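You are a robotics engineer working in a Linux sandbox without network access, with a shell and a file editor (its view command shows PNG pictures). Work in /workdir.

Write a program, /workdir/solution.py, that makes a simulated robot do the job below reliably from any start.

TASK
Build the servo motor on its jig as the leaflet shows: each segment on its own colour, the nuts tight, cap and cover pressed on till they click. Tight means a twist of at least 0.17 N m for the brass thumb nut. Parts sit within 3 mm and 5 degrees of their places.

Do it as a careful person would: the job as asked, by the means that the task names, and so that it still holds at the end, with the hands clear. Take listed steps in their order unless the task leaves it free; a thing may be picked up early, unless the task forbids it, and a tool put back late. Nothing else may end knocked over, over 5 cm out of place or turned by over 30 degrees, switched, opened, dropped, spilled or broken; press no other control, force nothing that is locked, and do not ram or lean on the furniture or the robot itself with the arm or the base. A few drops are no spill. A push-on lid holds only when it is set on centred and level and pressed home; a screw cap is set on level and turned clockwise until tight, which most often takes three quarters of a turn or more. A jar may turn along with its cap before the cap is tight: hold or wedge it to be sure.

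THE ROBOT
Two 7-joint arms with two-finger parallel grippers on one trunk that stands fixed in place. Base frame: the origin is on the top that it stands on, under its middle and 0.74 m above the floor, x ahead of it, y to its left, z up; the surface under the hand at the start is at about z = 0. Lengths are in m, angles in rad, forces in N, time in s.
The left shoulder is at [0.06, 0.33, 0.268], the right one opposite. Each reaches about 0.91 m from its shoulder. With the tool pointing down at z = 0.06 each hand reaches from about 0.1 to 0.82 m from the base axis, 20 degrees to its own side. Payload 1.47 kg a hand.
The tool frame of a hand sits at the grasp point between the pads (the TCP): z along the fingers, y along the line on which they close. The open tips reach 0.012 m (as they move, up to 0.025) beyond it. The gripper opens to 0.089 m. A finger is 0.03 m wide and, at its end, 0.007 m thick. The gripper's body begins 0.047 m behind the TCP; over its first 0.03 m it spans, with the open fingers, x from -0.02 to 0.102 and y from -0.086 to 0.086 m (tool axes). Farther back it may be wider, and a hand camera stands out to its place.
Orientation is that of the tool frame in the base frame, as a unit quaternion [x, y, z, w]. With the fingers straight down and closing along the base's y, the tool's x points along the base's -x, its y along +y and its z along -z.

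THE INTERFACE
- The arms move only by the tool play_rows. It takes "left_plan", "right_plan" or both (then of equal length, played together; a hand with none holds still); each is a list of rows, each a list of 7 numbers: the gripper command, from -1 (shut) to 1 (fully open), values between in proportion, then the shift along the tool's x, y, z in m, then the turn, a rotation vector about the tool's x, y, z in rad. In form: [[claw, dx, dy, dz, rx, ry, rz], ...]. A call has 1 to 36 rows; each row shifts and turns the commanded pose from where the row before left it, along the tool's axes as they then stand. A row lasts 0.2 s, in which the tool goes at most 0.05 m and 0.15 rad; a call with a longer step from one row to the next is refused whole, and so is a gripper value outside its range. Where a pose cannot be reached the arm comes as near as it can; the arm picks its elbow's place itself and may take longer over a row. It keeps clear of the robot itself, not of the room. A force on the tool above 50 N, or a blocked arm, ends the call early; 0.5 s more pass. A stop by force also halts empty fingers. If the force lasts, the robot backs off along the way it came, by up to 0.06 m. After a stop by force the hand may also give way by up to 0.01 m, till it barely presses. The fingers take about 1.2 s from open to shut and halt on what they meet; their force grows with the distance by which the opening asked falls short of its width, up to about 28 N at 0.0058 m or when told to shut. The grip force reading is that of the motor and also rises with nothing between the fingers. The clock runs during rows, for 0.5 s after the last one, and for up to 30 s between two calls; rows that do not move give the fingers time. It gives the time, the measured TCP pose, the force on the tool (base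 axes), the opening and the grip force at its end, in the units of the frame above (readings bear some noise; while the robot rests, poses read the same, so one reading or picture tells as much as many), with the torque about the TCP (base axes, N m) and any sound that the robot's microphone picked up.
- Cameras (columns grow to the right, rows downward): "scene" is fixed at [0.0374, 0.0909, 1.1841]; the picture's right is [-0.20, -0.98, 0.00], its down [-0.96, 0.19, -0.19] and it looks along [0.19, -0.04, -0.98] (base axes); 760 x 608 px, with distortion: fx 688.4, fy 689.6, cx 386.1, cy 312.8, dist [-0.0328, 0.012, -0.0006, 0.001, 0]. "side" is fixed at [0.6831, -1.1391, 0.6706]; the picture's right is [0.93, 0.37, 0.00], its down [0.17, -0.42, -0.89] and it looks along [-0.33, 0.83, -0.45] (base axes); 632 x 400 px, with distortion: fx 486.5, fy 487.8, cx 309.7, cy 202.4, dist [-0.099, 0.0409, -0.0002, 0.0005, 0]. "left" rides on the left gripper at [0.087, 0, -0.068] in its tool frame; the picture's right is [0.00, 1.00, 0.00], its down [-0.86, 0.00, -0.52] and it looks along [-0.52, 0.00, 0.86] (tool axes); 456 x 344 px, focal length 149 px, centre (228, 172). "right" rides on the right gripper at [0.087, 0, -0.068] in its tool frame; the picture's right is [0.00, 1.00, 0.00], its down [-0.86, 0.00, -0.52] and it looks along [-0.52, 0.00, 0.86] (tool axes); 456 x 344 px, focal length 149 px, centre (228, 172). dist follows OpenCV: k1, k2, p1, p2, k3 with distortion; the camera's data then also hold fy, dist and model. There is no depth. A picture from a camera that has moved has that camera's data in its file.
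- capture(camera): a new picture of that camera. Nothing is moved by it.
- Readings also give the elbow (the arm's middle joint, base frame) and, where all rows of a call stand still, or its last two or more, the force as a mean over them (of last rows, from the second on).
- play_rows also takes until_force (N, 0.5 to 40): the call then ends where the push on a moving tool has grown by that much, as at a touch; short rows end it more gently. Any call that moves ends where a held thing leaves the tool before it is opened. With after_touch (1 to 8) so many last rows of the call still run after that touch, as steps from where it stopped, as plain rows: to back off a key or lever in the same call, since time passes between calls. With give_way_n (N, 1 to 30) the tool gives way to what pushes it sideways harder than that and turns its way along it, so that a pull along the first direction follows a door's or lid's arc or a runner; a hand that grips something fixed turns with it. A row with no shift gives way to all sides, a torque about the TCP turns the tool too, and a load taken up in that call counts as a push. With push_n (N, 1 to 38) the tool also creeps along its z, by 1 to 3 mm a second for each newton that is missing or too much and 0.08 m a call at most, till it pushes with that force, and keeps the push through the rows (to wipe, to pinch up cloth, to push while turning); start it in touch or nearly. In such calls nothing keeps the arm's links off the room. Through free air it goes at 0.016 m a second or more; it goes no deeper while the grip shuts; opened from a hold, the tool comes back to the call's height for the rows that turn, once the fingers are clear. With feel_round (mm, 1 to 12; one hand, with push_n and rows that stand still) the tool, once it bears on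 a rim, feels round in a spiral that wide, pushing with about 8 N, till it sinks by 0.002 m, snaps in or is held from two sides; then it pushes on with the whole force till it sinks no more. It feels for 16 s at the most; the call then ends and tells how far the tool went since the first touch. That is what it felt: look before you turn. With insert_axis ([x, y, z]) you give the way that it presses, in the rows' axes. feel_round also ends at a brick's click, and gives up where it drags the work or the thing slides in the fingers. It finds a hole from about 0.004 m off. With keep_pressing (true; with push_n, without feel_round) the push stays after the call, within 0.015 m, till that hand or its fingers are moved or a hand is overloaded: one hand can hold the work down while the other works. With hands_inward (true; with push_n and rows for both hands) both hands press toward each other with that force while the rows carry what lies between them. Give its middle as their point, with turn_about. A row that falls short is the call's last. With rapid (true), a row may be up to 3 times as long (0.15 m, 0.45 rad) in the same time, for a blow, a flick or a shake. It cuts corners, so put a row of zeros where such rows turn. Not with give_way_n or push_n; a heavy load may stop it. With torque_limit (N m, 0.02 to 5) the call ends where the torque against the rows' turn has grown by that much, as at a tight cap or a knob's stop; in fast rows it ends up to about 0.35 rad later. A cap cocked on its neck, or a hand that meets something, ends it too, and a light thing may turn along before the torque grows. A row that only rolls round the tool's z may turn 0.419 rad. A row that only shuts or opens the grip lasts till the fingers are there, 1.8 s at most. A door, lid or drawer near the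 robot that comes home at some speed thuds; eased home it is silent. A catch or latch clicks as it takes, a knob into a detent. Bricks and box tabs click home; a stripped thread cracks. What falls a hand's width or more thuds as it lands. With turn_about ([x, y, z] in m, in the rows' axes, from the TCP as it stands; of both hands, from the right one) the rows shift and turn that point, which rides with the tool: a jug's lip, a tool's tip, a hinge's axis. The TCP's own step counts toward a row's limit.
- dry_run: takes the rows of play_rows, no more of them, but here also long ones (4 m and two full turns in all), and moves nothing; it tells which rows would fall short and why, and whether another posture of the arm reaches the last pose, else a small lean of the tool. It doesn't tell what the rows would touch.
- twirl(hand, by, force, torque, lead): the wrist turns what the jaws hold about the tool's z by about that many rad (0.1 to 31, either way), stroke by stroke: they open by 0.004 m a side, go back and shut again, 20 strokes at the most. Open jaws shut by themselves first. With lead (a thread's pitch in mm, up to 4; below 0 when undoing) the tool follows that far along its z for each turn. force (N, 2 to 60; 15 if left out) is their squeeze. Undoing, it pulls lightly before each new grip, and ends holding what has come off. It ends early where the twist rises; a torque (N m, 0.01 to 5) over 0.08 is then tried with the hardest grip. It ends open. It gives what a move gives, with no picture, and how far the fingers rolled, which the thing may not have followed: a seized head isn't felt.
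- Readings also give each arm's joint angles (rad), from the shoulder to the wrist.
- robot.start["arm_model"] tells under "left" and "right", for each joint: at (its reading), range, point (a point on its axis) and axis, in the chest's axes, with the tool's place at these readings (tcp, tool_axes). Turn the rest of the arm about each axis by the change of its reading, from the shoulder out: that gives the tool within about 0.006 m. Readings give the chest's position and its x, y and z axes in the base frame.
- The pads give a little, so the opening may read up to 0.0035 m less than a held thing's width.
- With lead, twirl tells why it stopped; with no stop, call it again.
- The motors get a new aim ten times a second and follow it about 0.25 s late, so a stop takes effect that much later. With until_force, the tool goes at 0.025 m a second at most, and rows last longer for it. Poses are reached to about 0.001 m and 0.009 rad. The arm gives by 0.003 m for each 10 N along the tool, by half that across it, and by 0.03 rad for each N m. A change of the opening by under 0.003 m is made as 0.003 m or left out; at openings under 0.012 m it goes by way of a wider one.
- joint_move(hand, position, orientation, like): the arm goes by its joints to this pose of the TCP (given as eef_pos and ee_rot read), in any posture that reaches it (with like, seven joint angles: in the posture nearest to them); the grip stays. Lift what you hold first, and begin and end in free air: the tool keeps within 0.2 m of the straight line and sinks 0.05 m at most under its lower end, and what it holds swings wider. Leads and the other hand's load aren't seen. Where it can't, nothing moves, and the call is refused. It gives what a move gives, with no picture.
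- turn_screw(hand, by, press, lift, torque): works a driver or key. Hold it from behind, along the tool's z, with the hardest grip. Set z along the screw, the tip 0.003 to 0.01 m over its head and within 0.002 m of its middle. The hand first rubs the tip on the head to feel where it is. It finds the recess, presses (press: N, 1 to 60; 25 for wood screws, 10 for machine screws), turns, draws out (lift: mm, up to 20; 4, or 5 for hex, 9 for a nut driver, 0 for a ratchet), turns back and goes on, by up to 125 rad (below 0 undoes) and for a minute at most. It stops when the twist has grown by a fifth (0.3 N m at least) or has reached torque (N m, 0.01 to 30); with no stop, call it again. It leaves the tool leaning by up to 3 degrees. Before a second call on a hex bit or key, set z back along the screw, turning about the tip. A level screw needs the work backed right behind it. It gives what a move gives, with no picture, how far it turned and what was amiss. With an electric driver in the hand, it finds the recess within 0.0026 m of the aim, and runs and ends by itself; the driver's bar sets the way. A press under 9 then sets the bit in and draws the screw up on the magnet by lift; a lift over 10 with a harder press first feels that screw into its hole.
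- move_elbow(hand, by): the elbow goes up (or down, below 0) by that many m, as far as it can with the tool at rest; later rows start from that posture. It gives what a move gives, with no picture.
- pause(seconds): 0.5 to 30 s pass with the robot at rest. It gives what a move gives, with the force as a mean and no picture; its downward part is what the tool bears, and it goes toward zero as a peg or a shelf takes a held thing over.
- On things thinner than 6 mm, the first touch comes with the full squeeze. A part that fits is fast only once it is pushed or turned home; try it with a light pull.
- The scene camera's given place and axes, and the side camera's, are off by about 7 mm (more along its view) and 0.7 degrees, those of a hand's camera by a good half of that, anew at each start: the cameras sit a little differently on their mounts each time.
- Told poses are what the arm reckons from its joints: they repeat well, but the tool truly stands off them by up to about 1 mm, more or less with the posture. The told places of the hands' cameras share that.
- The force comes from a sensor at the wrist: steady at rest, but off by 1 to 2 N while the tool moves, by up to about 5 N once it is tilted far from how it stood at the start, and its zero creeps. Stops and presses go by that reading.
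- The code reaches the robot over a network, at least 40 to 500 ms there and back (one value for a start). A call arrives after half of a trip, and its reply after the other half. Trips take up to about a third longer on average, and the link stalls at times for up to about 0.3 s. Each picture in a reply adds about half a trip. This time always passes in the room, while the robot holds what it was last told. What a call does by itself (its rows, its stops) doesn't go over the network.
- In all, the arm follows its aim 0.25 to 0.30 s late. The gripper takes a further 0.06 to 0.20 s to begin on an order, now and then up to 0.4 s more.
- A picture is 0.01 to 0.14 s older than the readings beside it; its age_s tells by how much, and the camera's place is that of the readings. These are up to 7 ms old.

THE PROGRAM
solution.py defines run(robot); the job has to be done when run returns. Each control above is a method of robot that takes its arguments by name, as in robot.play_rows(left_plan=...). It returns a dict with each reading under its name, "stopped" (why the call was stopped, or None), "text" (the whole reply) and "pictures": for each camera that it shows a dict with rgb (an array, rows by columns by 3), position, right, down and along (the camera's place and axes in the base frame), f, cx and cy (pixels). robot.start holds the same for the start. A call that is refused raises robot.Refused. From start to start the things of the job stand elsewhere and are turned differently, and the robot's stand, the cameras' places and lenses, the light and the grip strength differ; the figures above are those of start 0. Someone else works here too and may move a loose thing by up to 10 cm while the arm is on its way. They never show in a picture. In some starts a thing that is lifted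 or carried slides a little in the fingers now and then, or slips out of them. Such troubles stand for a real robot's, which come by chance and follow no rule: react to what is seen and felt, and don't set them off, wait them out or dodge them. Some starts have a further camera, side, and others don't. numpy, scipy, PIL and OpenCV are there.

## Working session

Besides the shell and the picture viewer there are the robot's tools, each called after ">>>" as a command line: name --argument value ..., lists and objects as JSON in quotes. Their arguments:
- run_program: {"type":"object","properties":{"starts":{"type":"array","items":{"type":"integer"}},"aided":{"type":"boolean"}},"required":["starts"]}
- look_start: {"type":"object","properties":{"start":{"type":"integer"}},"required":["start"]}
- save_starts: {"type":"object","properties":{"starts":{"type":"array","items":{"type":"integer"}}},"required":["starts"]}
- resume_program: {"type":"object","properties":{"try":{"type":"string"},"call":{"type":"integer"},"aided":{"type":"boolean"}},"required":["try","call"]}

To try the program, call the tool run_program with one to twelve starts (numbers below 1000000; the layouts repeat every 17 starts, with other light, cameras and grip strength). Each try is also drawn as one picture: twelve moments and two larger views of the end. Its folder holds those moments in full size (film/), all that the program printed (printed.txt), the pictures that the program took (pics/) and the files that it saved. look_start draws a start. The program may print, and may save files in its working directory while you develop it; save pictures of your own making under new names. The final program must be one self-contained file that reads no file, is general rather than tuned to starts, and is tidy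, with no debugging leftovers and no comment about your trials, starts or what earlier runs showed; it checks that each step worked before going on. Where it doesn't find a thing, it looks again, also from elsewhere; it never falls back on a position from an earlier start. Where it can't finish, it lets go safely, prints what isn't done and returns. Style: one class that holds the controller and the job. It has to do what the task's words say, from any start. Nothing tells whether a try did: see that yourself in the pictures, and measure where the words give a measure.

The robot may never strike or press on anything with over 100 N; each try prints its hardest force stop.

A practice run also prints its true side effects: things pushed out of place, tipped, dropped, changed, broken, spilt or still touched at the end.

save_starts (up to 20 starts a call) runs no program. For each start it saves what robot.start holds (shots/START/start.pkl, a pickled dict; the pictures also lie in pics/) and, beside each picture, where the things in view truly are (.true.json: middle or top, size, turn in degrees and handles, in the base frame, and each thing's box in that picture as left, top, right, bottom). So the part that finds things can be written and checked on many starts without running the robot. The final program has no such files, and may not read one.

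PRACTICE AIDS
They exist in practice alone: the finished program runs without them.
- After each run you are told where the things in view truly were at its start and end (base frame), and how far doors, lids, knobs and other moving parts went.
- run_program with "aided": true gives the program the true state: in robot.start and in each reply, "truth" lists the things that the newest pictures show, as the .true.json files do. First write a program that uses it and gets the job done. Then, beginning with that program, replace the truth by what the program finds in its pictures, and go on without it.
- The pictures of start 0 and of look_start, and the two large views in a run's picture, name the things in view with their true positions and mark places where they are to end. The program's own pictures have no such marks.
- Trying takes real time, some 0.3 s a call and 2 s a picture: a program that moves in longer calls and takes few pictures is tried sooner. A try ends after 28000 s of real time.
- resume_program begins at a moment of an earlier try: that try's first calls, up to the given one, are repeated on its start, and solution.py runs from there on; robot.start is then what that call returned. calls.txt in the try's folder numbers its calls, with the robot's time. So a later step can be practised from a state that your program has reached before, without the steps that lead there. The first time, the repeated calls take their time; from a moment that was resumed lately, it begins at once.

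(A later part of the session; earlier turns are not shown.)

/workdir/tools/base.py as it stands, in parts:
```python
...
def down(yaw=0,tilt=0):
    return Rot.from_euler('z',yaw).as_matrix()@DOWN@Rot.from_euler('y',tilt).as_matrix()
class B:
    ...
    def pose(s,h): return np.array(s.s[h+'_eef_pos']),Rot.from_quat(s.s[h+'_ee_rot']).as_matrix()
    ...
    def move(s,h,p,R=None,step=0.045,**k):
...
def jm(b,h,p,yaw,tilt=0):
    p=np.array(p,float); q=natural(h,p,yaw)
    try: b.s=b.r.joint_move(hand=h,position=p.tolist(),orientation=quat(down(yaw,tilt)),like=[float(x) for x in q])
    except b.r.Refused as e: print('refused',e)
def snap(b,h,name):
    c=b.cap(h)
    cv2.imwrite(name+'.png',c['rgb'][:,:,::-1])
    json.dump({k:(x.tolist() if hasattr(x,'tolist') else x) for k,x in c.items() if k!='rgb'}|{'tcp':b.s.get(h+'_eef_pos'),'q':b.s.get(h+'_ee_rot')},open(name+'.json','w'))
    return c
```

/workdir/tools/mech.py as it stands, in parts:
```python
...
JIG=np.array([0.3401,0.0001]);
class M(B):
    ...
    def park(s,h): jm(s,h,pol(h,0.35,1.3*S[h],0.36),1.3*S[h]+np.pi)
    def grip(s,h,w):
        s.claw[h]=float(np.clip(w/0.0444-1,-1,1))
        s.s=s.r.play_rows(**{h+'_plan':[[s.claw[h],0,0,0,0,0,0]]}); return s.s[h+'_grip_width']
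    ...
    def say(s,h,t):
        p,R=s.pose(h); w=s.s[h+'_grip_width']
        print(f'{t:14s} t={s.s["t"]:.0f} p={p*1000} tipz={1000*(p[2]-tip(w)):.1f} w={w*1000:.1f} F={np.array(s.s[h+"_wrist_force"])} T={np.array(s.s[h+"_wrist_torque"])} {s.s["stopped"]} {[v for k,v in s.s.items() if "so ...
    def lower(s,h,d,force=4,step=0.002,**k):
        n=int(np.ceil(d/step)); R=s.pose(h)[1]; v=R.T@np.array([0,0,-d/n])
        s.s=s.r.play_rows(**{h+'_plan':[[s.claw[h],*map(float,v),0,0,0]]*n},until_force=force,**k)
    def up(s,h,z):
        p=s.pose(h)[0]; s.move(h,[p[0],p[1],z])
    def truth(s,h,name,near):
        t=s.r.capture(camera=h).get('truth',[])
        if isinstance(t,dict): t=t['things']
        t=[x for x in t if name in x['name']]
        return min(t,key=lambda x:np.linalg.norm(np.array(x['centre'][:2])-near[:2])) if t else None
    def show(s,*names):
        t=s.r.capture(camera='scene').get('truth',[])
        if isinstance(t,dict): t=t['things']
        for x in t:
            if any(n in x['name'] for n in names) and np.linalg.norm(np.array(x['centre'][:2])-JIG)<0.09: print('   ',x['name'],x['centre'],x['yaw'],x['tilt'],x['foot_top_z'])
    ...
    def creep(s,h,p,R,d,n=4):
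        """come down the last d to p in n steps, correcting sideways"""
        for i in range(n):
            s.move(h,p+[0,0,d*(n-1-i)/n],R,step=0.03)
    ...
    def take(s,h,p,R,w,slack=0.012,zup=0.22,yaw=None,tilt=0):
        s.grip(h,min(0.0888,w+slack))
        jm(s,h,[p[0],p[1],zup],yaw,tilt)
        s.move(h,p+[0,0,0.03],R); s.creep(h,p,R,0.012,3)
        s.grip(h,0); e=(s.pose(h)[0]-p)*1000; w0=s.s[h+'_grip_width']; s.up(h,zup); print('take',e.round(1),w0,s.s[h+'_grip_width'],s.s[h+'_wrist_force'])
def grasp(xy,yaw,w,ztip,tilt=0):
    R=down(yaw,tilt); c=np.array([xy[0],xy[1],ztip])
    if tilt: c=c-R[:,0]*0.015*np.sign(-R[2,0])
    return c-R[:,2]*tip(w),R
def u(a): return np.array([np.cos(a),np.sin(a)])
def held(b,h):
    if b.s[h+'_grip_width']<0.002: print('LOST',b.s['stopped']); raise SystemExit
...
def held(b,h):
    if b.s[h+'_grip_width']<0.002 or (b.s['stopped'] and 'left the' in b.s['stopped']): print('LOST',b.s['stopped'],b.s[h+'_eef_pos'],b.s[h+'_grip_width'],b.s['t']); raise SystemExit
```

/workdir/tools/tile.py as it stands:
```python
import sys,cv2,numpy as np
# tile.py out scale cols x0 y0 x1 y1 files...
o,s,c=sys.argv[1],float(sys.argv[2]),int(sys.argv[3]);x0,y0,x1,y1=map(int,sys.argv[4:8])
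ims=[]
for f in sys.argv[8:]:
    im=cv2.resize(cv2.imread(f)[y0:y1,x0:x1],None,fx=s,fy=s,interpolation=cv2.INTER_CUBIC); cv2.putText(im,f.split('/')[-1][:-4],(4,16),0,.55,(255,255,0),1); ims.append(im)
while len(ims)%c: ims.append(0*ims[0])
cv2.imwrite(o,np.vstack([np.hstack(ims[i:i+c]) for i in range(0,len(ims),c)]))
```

>>> resume_program --try "022_start0" --call 330 --aided true

```text
start 0: the program ran to its end; ended at 857 s after 110 calls; force stops 2, the hardest at 69 N; side effects: none; picture: runs/027_start0/film.png
truly, at the start (base frame, m): motor bearing middle [0.169, 0.106, 0.005], turned 122.0 degrees; motor bearing middle [0.465, 0.078, 0.005], turned -80.0 degrees; yellow stator segment middle [0.329, 0.353, 0.026], turned 98.0 degrees; green stator segment middle [0.44, -0.007, 0.026], turned -22.0 degrees; red stator segment middle [0.354, 0.257, 0.026], turned 170.0 degrees; yellow stator segment middle [0.247, 0.526, 0.026], turned -173.0 degrees; green stator segment middle [0.209, 0.354, 0.026], turned 116.0 degrees; red stator segment middle [0.291, 0.172, 0.026], turned -33.0 degrees; orange bus ring middle [0.452, 0.333, 0.005], turned 64.0 degrees; blue stator housing middle [0.151, -0.071, 0.034], turned -170.0 degrees; servo rotor middle [0.079, -0.17, 0.07], turned -94.0 degrees; front shield middle [0.426, -0.364, 0.014], turned 91.0 degrees; brown lip seal middle [0.292, -0.245, 0.005], turned -33.0 degrees; black shaft spacer middle [0.548, -0.343, 0.005], turned 97.0 degrees; toothed pulley middle [0.143, -0.433, 0.011], turned 170.0 degrees; brass thumb nut middle [0.248, -0.102, 0.007], turned -54.0 degrees
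truly, at the end (base frame, m): blue stator housing middle [0.34, 0.0, 0.062], turned -140.0 degrees; servo rotor middle [0.34, 0.0, 0.099], turned -116.0 degrees; front shield middle [0.336, -0.008, 0.106], turned 150.0 degrees; brown lip seal middle [0.292, -0.245, 0.005], turned -33.0 degrees; black shaft spacer middle [0.548, -0.343, 0.005], turned 97.0 degrees; toothed pulley middle [0.143, -0.433, 0.011], turned 170.0 degrees; brass thumb nut middle [0.313, 0.047, 0.118], turned -68.0 degrees; brass thumb nut middle [0.313, -0.047, 0.113], turned -132.0 degrees; brass thumb nut middle [0.394, 0.0, 0.113], turned 31.0 degrees; red shaft cap middle [0.201, 0.193, 0.007], turned -97.0 degrees; black terminal cover middle [0.446, 0.432, 0.007], turned 27.0 degrees; motor leaflet middle [0.628, -0.041, 0.133], turned -88.0 degrees
, 0.12]
    brass thumb nut [0.394, 0.0, 0.113] 31.0 0 [0.106, 0.12]
short right [0.3131 0.0469 0.1434] [0.0005 0.0009 0.0058]
short right [0.3131 0.0469 0.1384] [0.0005 0.0009 0.0107]
STOPPED stopped in row 1 (right hand): the force on the tool passed its limit at 68 N (the readings are from after the stop); the commanded pose is now the measured one
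short right [0.3131 0.0469 0.1334] [0.0001 0.0007 0.0159]
['stops so far: 1, the hardest at 68 N', 'fingers rolled: 0.0', 'strokes: 0', 'stopped: the jaws are shut, and hold nothing']
short right [ 0.3131 -0.0467  0.1384] [0.0001 0.0003 0.0064]
short right [ 0.3131 -0.0467  0.1334] [0.0001 0.0004 0.0113]
['stops so far: 1, the hardest at 68 N', 'fingers rolled: 2.967', 'strokes: 2', 'stopped: the grip shut on nothing']
short right [0.3941 0.0001 0.1384] [-0.0003  0.0004  0.0062]
short right [0.3941 0.0001 0.1334] [-0.0005  0.0004  0.0112]
['stops so far: 1, the hardest at 68 N', 'fingers rolled: 0.0', 'strokes: 0', 'stopped: the jaws are shut, and hold nothing']
    front shield [0.336, -0.008, 0.106] 150.0 0 [0.092, 0.119]
    brass thumb nut [0.313, 0.047, 0.118] -67.0 0 [0.111, 0.125]
    brass thumb nut [0.313, -0.047, 0.113] -131.0 0 [0.106, 0.12]
    brass thumb nut [0.394, 0.0, 0.113] 30.0 0 [0.106, 0.12]
short right [0.3131 0.0469 0.1434] [0.0005 0.0001 0.0058]
short right [0.3131 0.0469 0.1384] [0.0004 0.0002 0.0107]
STOPPED stopped in row 1 (right hand): the force on the tool passed its limit at 69 N (the readings are from after the stop); the commanded pose is now the measured one
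short right [0.3131 0.0469 0.1334] [0.0003 0.     0.0158]
['stops so far: 2, the hardest at 69 N', 'fingers rolled: 0.0', 'strokes: 0', 'stopped: the jaws are shut, and hold nothing']
short right [ 0.3131 -0.0467  0.1384] [ 0.0001 -0.0002  0.0063]
short right [ 0.3131 -0.0467  0.1334] [ 0.0001 -0.0001  0.0113]
['stops so far: 2, the hardest at 69 N', 'fingers rolled: 0.0', 'strokes: 0', 'stopped: the jaws are shut, and hold nothing']
short right [0.3941 0.0001 0.1384] [0.0002 0.0001 0.0063]
short right [0.3941 0.0001 0.1334] [0.0003 0.0001 0.0113]
['stops so far: 2, the hardest at 69 N', 'fingers rolled: 0.0', 'strokes: 0', 'stopped: the jaws are shut, and hold nothing']
    front shield [0.336, -0.008, 0.106] 150.0 0 [0.092, 0.119]
    brass thumb nut [0.313, 0.047, 0.118] -68.0 0 [0.111, 0.125]
    brass thumb nut [0.313, -0.047, 0.113] -132.0 0 [0.106, 0.12]
    brass thumb nut [0.394, 0.0, 0.113] 31.0 0 [0.106, 0.12]
```

```bash
cd /workdir && head -c 2300 runs/027_start0/printed.txt | sed 's/stopped in row.*//' ; grep -n twirl runs/027_start0/calls.txt | tr '\n' ';'
```

```text
take [-0.4 -0.2 -0.1] 0.0241 0.0241 [-0.1, 0.1, 0.2]
down           t=441 p=[313.3 -47.8 138.8] tipz=113.9 w=24.1 F=[ 0.2 -0.9  0.9] T=[-0.03 -0.02 -0.01] 
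feel           t=446 p=[313.2 -48.1 138.7] tipz=113.8 w=24.1 F=[-0.2  0.2  0.4] T=[ 0.01 -0.07 -0.01] 
['fingers rolled: 18.675', 'strokes: 7']
['fingers rolled: 10.332', 'strokes: 5']
ran            t=569 p=[313.1 -46.8 134.2] tipz=110.0 w=36.0 F=[0.5 0.5 0.2] T=[-0.09  0.05  0.  ] None []
take [0.7 0.3 0.2] 0.0237 0.0237 [0.2, 0.2, -0.1]
short right [0.3941 0.0001 0.22  ] [ 0.0029 -0.0001 -0.001 ]
down           t=592 p=[394.5  -0.7 139.4] tipz=114.5 w=23.7 F=[0.8 0.2 1.4] T=[-0.03  0.06  0.02] 
feel           t=598 p=[394.4  -1.1 139.3] tipz=114.4 w=23.7 F=[0.5 0.9 0.6] T=[-0.1   0.01  0.02] 
['fingers rolled: 18.675', 'strokes: 7']
['fingers rolled: 10.332', 'strokes: 5']
ran            t=721 p=[394.3  -0.2 133.6] tipz=109.3 w=35.6 F=[-0.4  0.4  0.5] T=[-0.07 -0.08  0.  ] None []
short right [ 0.248  -0.102   0.0319] [-0.0002  0.0037  0.0036]
short right [ 0.248  -0.102   0.0279] [0.0009 0.0053 0.0057]
short right [ 0.2497 -0.0967  0.22  ] [ 0.0002 -0.0032 -0.0138]
take [1.7 5.3 8.9] 0.0237 0.0237 [0.1, 0.6, -0.2]
down           t=740 p=[314.3  47.3 148.4] tipz=123.5 w=23.1 F=[ 3.1  4.2 -1.2] T=[ 0.11 -0.08  0.02] 
feel           t=758 p=[314.8  47.6 148.5] tipz=123.6 w=23.1 F=[-0.6  3.4  1.5] T=[0.03 0.02 0.  ] None []
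['fingers rolled: 1.082', 'strokes: 2', 'stopped: the grip shut on nothing']
ran            t=790 p=[315.7  48.  149.7] tipz=125.4 w=0.0 F=[1.  0.4 1.6]352:352 515.6 s twirl;353:353 568.6 s twirl;373:373 668.3 s twirl;374:374 720.8 s twirl;394:394 789.5 s twirl;402:402 798.0 s twirl;409:409 824.0 s twirl;416:416 831.9 s twirl;424:424 839.9 s twirl;431:431 847.5 s twirl;438:438 855.4 s twirl;
```

```bash
cd /workdir && tail -1 runs/027_start0/calls.txt
cat > solution.py <<'E'
import sys
sys.path.insert(0,'/workdir/tools')
from mech import *
def txt(b): print([l for l in b.s['text'].split('\n') if not l.startswith(('left','right','chest','t:','stops so'))])
def run(robot):
    b=M(robot); h='right'; Y=-2*np.pi/3
    b.s=robot.pause(seconds=0.5); b.grip(h,0.036)
    for rnd in range(2):
      for A in (-Y,Y,0):
        P=JIG+0.054*u(A); p,R=grasp(P,Y,0.024,0.1135 if rnd==0 and A>0 else 0.1085)
        jm(b,h,[*P,0.22],Y); b.move(h,p+[0,0,0.02],R); b.creep(h,p,R,0.02)
        for i in range(4):
            b.s=robot.twirl(hand=h,by=31,torque=0.24,lead=1.0); txt(b)
            if b.s['stopped']: break
        b.up(h,0.22)
      b.show('nut','shield')
    for name,near,w,zt,top in (('seal',(0.292,-0.245),0.026,0.003,0.010),('spacer',(0.548,-0.343),0.018,0.003,0.01)):
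        jm(b,h,[*near,0.2],np.pi)
        t=b.truth(h,name,np.array(near))
        b.take(h,*grasp(t['centre'],np.pi,w,zt),w,yaw=np.pi,zup=0.22); snap(b,h,name+'1')
        b.move(h,[*JIG,0.22],down(Y),step=0.025); held(b,h)
        p,R=grasp(JIG,Y,w,0.168+zt)
        b.move(h,p+[0,0,0.009],R);b.creep(h,p+[0,0,0.003],R,0.006)
        b.lower(h,0.066,step=0.002,force=4); b.say(h,'down'); snap(b,h,name+'2'); b.show(name)
        b.grip(h,w+0.006); b.up(h,0.22); b.show(name); snap(b,h,name+'3')
E
```

```text
440 856.5 s capture
```

>>> resume_program --try "027_start0" --call 395 --aided true

```text
start 0: the program ran to its end; ended at 1128 s after 104 calls; force stops 1, the hardest at 50 N; side effects: none; picture: runs/028_start0/film.png
truly, at the start (base frame, m): motor bearing middle [0.169, 0.106, 0.005], turned 122.0 degrees; motor bearing middle [0.465, 0.078, 0.005], turned -80.0 degrees; yellow stator segment middle [0.329, 0.353, 0.026], turned 98.0 degrees; green stator segment middle [0.44, -0.007, 0.026], turned -22.0 degrees; red stator segment middle [0.354, 0.257, 0.026], turned 170.0 degrees; yellow stator segment middle [0.247, 0.526, 0.026], turned -173.0 degrees; green stator segment middle [0.209, 0.354, 0.026], turned 116.0 degrees; red stator segment middle [0.291, 0.172, 0.026], turned -33.0 degrees; orange bus ring middle [0.452, 0.333, 0.005], turned 64.0 degrees; blue stator housing middle [0.151, -0.071, 0.034], turned -170.0 degrees; servo rotor middle [0.079, -0.17, 0.07], turned -94.0 degrees; front shield middle [0.426, -0.364, 0.014], turned 91.0 degrees; brown lip seal middle [0.292, -0.245, 0.005], turned -33.0 degrees; black shaft spacer middle [0.548, -0.343, 0.005], turned 97.0 degrees; toothed pulley middle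 [0.143, -0.433, 0.011], turned 170.0 degrees; brass thumb nut middle [0.248, -0.102, 0.007], turned -54.0 degrees
truly, at the end (base frame, m): blue stator housing middle [0.34, 0.0, 0.063], turned -139.0 degrees; servo rotor middle [0.34, 0.0, 0.099], turned -109.0 degrees; front shield middle [0.335, -0.007, 0.109], turned 150.0 degrees; brown lip seal middle [0.339, 0.001, 0.126], turned 28.0 degrees; black shaft spacer middle [0.34, 0.0, 0.137], turned 170.0 degrees; toothed pulley middle [0.143, -0.433, 0.011], turned 170.0 degrees; brass thumb nut middle [0.313, 0.047, 0.112], turned -61.0 degrees; brass thumb nut middle [0.298, -0.195, 0.007], turned -75.0 degrees; brass thumb nut middle [0.317, -0.346, 0.007], turned -169.0 degrees; red shaft cap middle [0.201, 0.193, 0.007], turned -97.0 degrees; black terminal cover middle [0.446, 0.432, 0.007], turned 27.0 degrees; motor leaflet middle [0.628, -0.041, 0.133], turned -88.0 degrees
['fingers rolled: 18.5', 'strokes: 7']
['fingers rolled: 15.533', 'strokes: 6']
['fingers rolled: 4.416', 'strokes: 5', 'stopped: the twist at the wrist rose to the torque asked for']
short right [0.31   0.0512 0.22  ] [ 0.0031 -0.0043  0.0002]
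['fingers rolled: 3.019', 'strokes: 4', 'stopped: it turns too hard, or the strokes slip, at about 0.19 N m']
['fingers rolled: 13.422', 'strokes: 7']
['fingers rolled: 17.802', 'strokes: 7']
['fingers rolled: 3.194', 'strokes: 4', 'stopped: it turns too hard, or the strokes slip, at about 0.19 N m']
    front shield [0.335, -0.007, 0.11] 150.0 5 [0.09, 0.131]
    brass thumb nut [0.313, 0.047, 0.112] -61.0 0 [0.105, 0.119]
['fingers rolled: 0.017', 'strokes: 2', 'stopped: the twist at the wrist rose to the torque asked for']
['fingers rolled: 3.019', 'strokes: 4', 'stopped: it turns too hard, or the strokes slip, at about 0.19 N m']
['fingers rolled: 3.019', 'strokes: 4', 'stopped: it turns too hard, or the strokes slip, at about 0.18 N m']
    front shield [0.335, -0.007, 0.109] 150.0 4 [0.09, 0.128]
    brass thumb nut [0.313, 0.047, 0.112] -61.0 0 [0.105, 0.119]
short right [ 0.2925 -0.2453  0.22  ] [-0.0019 -0.0003 -0.001 ]
take [ 0.5 -0.3  0.3] 0.0224 0.0224 [0.3, 0.9, 0.2]
down           t=1102 p=[340.9  -0.5 149.5] tipz=124.7 w=26.0 F=[-0.2  0.7  1.1] T=[-0.1  -0.02  0.  ] stopped in row 27 (right hand): the force on the tool changed by as much as was asked; the commanded pose now lies on the row's line, as far along as the tool got []
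    brown lip seal [0.34, 0.0, 0.127] 28.0 1 [0.122, 0.132]
    brown lip seal [0.339, 0.001, 0.126] 29.0 12 [0.118, 0.134]
take [-0.2 -0.3  0. ] 0.0179 0.0179 [0.5, 1.0, 0.4]
down           t=1126 p=[340.4  -0.  194.9] tipz=169.9 w=17.9 F=[0.5 0.5 0.3] T=[-0.1   0.08  0.  ] stopped in row 5 (right hand): the force on the tool changed by as much as was asked; the commanded pose now lies on the row's line, as far along as the tool got []
    black shaft spacer [0.34, 0.001, 0.172] 157.0 0 [0.167, 0.177]
    black shaft spacer [0.34, 0.0, 0.137] 170.0 4 [0.132, 0.143]
```

```bash
cd /workdir && cd runs/028_start0 && tail -1 calls.txt; head -c 1200 printed.txt; python ../../tools/tile.py ../../v/a.png 1.6 6 148 120 308 344 seal?.png spacer?.png
```

```text
499 1128.1 s capture
['fingers rolled: 18.5', 'strokes: 7']
['fingers rolled: 15.533', 'strokes: 6']
['fingers rolled: 4.416', 'strokes: 5', 'stopped: the twist at the wrist rose to the torque asked for']
short right [0.31   0.0512 0.22  ] [ 0.0031 -0.0043  0.0002]
['fingers rolled: 3.019', 'strokes: 4', 'stopped: it turns too hard, or the strokes slip, at about 0.19 N m']
['fingers rolled: 13.422', 'strokes: 7']
['fingers rolled: 17.802', 'strokes: 7']
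['fingers rolled: 3.194', 'strokes: 4', 'stopped: it turns too hard, or the strokes slip, at about 0.19 N m']
    front shield [0.335, -0.007, 0.11] 150.0 5 [0.09, 0.131]
    brass thumb nut [0.313, 0.047, 0.112] -61.0 0 [0.105, 0.119]
['fingers rolled: 0.017', 'strokes: 2', 'stopped: the twist at the wrist rose to the torque asked for']
['fingers rolled: 3.019', 'strokes: 4', 'stopped: it turns too hard, or the strokes slip, at about 0.19 N m']
['fingers rolled: 3.019', 'strokes: 4', 'stopped: it turns too hard, or the strokes slip, at about 0.18 N m']
    front shield [0.335, -0.007, 0.109] 150.0 4 [0.09, 0.128]
    brass thumb nut [0.313, 0.047, 0.112] -61.0 0 [0.105, 0.119]
short right [ 0.2925 -0.2453  0.22  ] [-0.0019 -0.0003 -0.001 ]
take [ 0.5 -
```

View /workdir/v/a.png

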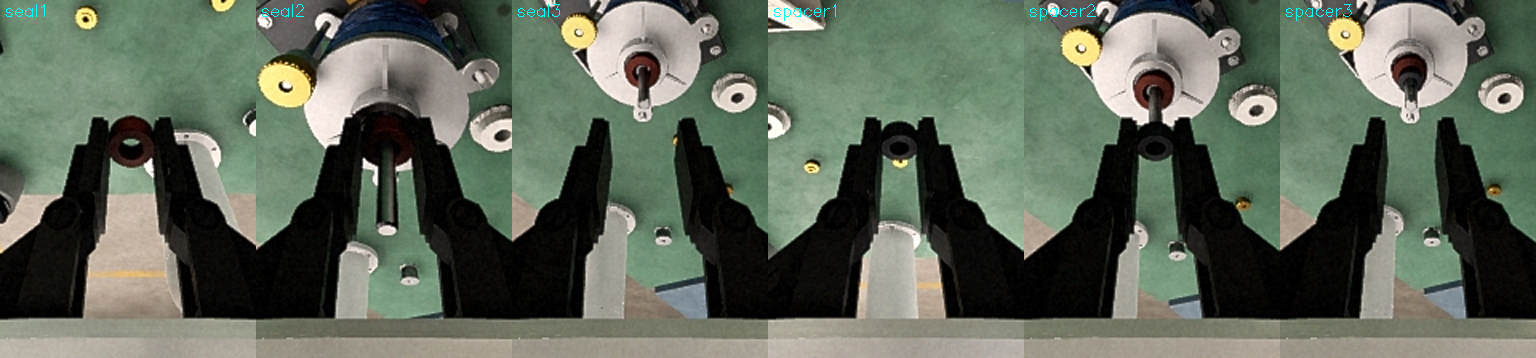

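```bash
cd /workdir
cat > solution.py <<'E'
import sys
sys.path.insert(0,'/workdir/tools')
from mech import *
def txt(b): print([l for l in b.s['text'].split('\n') if not l.startswith(('left','right','chest','t:','stops so'))])
def run(robot):
    b=M(robot); h='right'; Y=-2*np.pi/3
    b.s=robot.pause(seconds=0.5); b.grip(h,0.046); b.up(h,0.22)
    for name,near,w,zt,yaw,tilt in (('seal',(0.292,-0.245),0.026,0.004,np.pi,0),('spacer',(0.548,-0.343),0.018,0.003,np.pi,0),('pulley',(0.143,-0.433),0.035,0.006,2.25,-0.3)):
        jm(b,h,[near[0]+.03,near[1]-.03,0.22],yaw)
        t=b.truth(h,name,np.array(near))
        b.take(h,*grasp(t['centre'],yaw,w,zt,tilt),w,yaw=yaw,zup=0.22,tilt=tilt); snap(b,h,name+'1')
        p,R=grasp(JIG,Y,w,0.168+zt,tilt)
        jm(b,h,[*p[:2],0.23],Y,tilt); held(b,h)
        b.move(h,p+[0,0,0.009],R);b.creep(h,p+[0,0,0.003],R,0.006)
        b.lower(h,0.066,step=0.002,force=4); b.say(h,'down'); b.show(name)
        if b.pose(h)[0][2]>p[2]-0.003:
            b.s=robot.play_rows(right_plan=[[-1,0,0,0,0,0,0]]*3,push_n=5,feel_round=3,insert_axis=[float(x) for x in R.T@[0,0,-1]]); b.say(h,'feel');b.lower(h,0.06,step=0.002,force=4); b.say(h,'down'); b.show(name)
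        snap(b,h,name+'2')
        b.grip(h,w+0.006); b.up(h,0.22); b.show(name); snap(b,h,name+'3')
    b.park(h); h='left'; Y=-Y
    jm(b,h,[0.2,0.19,0.22],Y); t=b.truth(h,'cap',np.array([0.2,0.19])); print(t)
    b.take(h,*grasp(t['centre'],Y,0.015,0.005),0.015,yaw=Y,zup=0.22); snap(b,h,'cap1')
    p,R=grasp(JIG,Y,0.015,0.168+0.005); b.move(h,[*JIG,0.22],R); held(b,h)
    b.move(h,p+[0,0,0.009],R);b.creep(h,p+[0,0,0.003],R,0.006)
    for f in (4,10,20):
        b.lower(h,0.02,step=0.001,force=f); b.say(h,'down'); txt(b); b.show('cap')
    snap(b,h,'cap2'); b.grip(h,0.025); b.up(h,0.22); b.show('cap'); snap(b,h,'cap3')
    jm(b,h,[0.446,0.432,0.22],np.pi); t=b.truth(h,'cover',np.array([0.446,0.432])); print(t)
E
```

```text
(no output)
```

>>> resume_program --try "022_start0" --call 330 --aided true

```text
start 0: the program ran to its end; ended at 539 s after 106 calls; force stops 0; side effects: none; picture: runs/029_start0/film.png
truly, at the start (base frame, m): motor bearing middle [0.169, 0.106, 0.005], turned 122.0 degrees; motor bearing middle [0.465, 0.078, 0.005], turned -80.0 degrees; yellow stator segment middle [0.329, 0.353, 0.026], turned 98.0 degrees; green stator segment middle [0.44, -0.007, 0.026], turned -22.0 degrees; red stator segment middle [0.354, 0.257, 0.026], turned 170.0 degrees; yellow stator segment middle [0.247, 0.526, 0.026], turned -173.0 degrees; green stator segment middle [0.209, 0.354, 0.026], turned 116.0 degrees; red stator segment middle [0.291, 0.172, 0.026], turned -33.0 degrees; orange bus ring middle [0.452, 0.333, 0.005], turned 64.0 degrees; blue stator housing middle [0.151, -0.071, 0.034], turned -170.0 degrees; servo rotor middle [0.079, -0.17, 0.07], turned -94.0 degrees; front shield middle [0.426, -0.364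, 0.014], turned 91.0 degrees; brown lip seal middle [0.292, -0.245, 0.005], turned -33.0 degrees; black shaft spacer middle [0.548, -0.343, 0.005], turned 97.0 degrees; toothed pulley middle [0.143, -0.433, 0.011], turned 170.0 degrees; brass thumb nut middle [0.248, -0.102, 0.007], turned -54.0 degrees
truly, at the end (base frame, m): blue stator housing middle [0.34, 0.0, 0.062], turned -140.0 degrees; servo rotor middle [0.34, 0.0, 0.099], turned -116.0 degrees; front shield middle [0.336, -0.008, 0.106], turned 150.0 degrees; brown lip seal middle [0.34, 0.0, 0.119], turned 23.0 degrees; black shaft spacer middle [0.34, 0.0, 0.131], turned 156.0 degrees; toothed pulley middle [0.34, 0.0, 0.147], turned -80.0 degrees; brass thumb nut middle [0.248, -0.102, 0.007], turned -54.0 degrees; brass thumb nut middle [0.308, -0.157, 0.007], turned 43.0 degrees; brass thumb nut middle [0.311, -0.348, 0.007], turned -165.0 degrees; red shaft cap middle [0.34, 0.0, 0.166], turned -95.0 degrees; black terminal cover middle [0.446, 0.432, 0.007], turned 27.0 degrees
 line, as far along as the tool got []
    black shaft spacer [0.34, 0.001, 0.131] 157.0 0 [0.126, 0.136]
    black shaft spacer [0.34, 0.0, 0.131] 156.0 0 [0.126, 0.136]
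take [ 0.7  0.4 -0.1] 0.0348 0.0348 [0.3, -0.3, 0.3]
down           t=500 p=[337.2  -6.  170.3] tipz=146.0 w=34.8 F=[-0.1  0.3  1.8] T=[-0.02 -0.03  0.  ] stopped in row 20 (right hand): the force on the tool changed by as much as was asked; the commanded pose now lies on the row's line, as far along as the tool got []
    toothed pulley [0.34, 0.0, 0.147] -80.0 2 [0.135, 0.159]
    toothed pulley [0.34, 0.0, 0.147] -80.0 0 [0.136, 0.158]
{'name': 'red shaft cap', 'centre': [0.201, 0.193, 0.007], 'size': [0.016, 0.016, 0.014], 'yaw': -97.0, 'tilt': 0, 'foot_top_z': [0.0, 0.015]}
take [0.  0.2 0.2] 0.0156 0.0156 [0.4, 0.9, 0.0]
down           t=528 p=[340.4  -0.1 190.3] tipz=165.3 w=15.6 F=[0.  1.1 0.4] T=[-0.14  0.06  0.  ] stopped in row 14 (left hand): the force on the tool changed by as much as was asked; the commanded pose now lies on the row's line, as far along as the tool got []
["stopped in row 14 (left hand): the force on the tool changed by as much as was asked; the commanded pose now lies on the row's line, as far along as the tool got"]
    red shaft cap [0.341, 0.0, 0.168] -95.0 0 [0.16, 0.175]
down           t=530 p=[340.1  -0.2 190.3] tipz=165.3 w=15.6 F=[0.1 1.  0.9] T=[-0.11  0.06  0.01] stopped in row 8 (left hand): the force on the tool changed by as much as was asked; the commanded pose now lies on the row's line, as far along as the tool got []
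["stopped in row 8 (left hand): the force on the tool changed by as much as was asked; the commanded pose now lies on the row's line, as far along as the tool got"]
    red shaft cap [0.34, 0.0, 0.168] -95.0 1 [0.16, 0.175]
down           t=533 p=[340.8  -0.8 188.9] tipz=163.9 w=15.6 F=[0.1 1.1 0.8] T=[-0.23  0.03  0.  ] stopped in row 14 (left hand): the force on the tool changed by as much as was asked; the commanded pose now lies on the row's line, as far along as the tool got []
['heard: snap', "stopped in row 14 (left hand): the force on the tool changed by as much as was asked; the commanded pose now lies on the row's line, as far along as the tool got"]
    red shaft cap [0.341, -0.001, 0.166] -95.0 1 [0.159, 0.174]
    red shaft cap [0.34, 0.0, 0.166] -95.0 0 [0.159, 0.174]
{'name': 'black terminal cover', 'centre': [0.446, 0.432, 0.007], 'size': [0.04, 0.034, 0.014], 'yaw': 27.0, 'tilt': 0, 'foot_top_z': [0.0, 0.014]}
```

```bash
cd /workdir && cd runs/029_start0 && tail -1 calls.txt; sed 's/stopped in row.*got//' printed.txt | head -c 1500; python ../../tools/tile.py ../../v/a.png 1.6 6 148 120 308 344 seal?.png spacer?.png pulley?.png cap?.png
```

```text
436 538.5 s capture
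take [ 0.   0.1 -0. ] 0.0224 0.0224 [0.3, 0.4, 0.0]
down           t=446 p=[339.8   0.4 154. ] tipz=129.2 w=26.0 F=[0.  0.  0.6] T=[-0.06  0.02  0.  ]  []
    brown lip seal [0.34, 0.001, 0.13] 26.0 0 [0.125, 0.135]
    brown lip seal [0.34, 0.001, 0.126] 26.0 14 [0.118, 0.135]
take [ 0.  -0.4 -0.2] 0.0179 0.0179 [0.2, -0.3, 0.2]
down           t=473 p=[340.6  -0.2 153.8] tipz=128.8 w=17.9 F=[0.2 0.1 0.6] T=[-0.07  0.06  0.01]  []
    black shaft spacer [0.34, 0.001, 0.131] 157.0 0 [0.126, 0.136]
    black shaft spacer [0.34, 0.0, 0.131] 156.0 0 [0.126, 0.136]
take [ 0.7  0.4 -0.1] 0.0348 0.0348 [0.3, -0.3, 0.3]
down           t=500 p=[337.2  -6.  170.3] tipz=146.0 w=34.8 F=[-0.1  0.3  1.8] T=[-0.02 -0.03  0.  ]  []
    toothed pulley [0.34, 0.0, 0.147] -80.0 2 [0.135, 0.159]
    toothed pulley [0.34, 0.0, 0.147] -80.0 0 [0.136, 0.158]
{'name': 'red shaft cap', 'centre': [0.201, 0.193, 0.007], 'size': [0.016, 0.016, 0.014], 'yaw': -97.0, 'tilt': 0, 'foot_top_z': [0.0, 0.015]}
take [0.  0.2 0.2] 0.0156 0.0156 [0.4, 0.9, 0.0]
down           t=528 p=[340.4  -0.1 190.3] tipz=165.3 w=15.6 F=[0.  1.1 0.4] T=[-0.14  0.06  0.  ]  []
[""]
    red shaft cap [0.341, 0.0, 0.168] -95.0 0 [0.16, 0.175]
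down           t=530 p=[340.1  -0.2 190.3] tipz=165.3 w=15.6 F=[0.1 1.  0.9] T=[-0.11  0.06  0.01]  []
[""]
    red shaft cap [0.34, 0.0, 0.168] -95.0 1 [0.16, 0.175]
down           t=533 p=[340.8  -0.8 188.9] tipz=163.9 w=15.6 F=[0.1 1.1 0.8] T=[-0.23  0.03  0.  ]  []
['heard: snap', ""]
  
```

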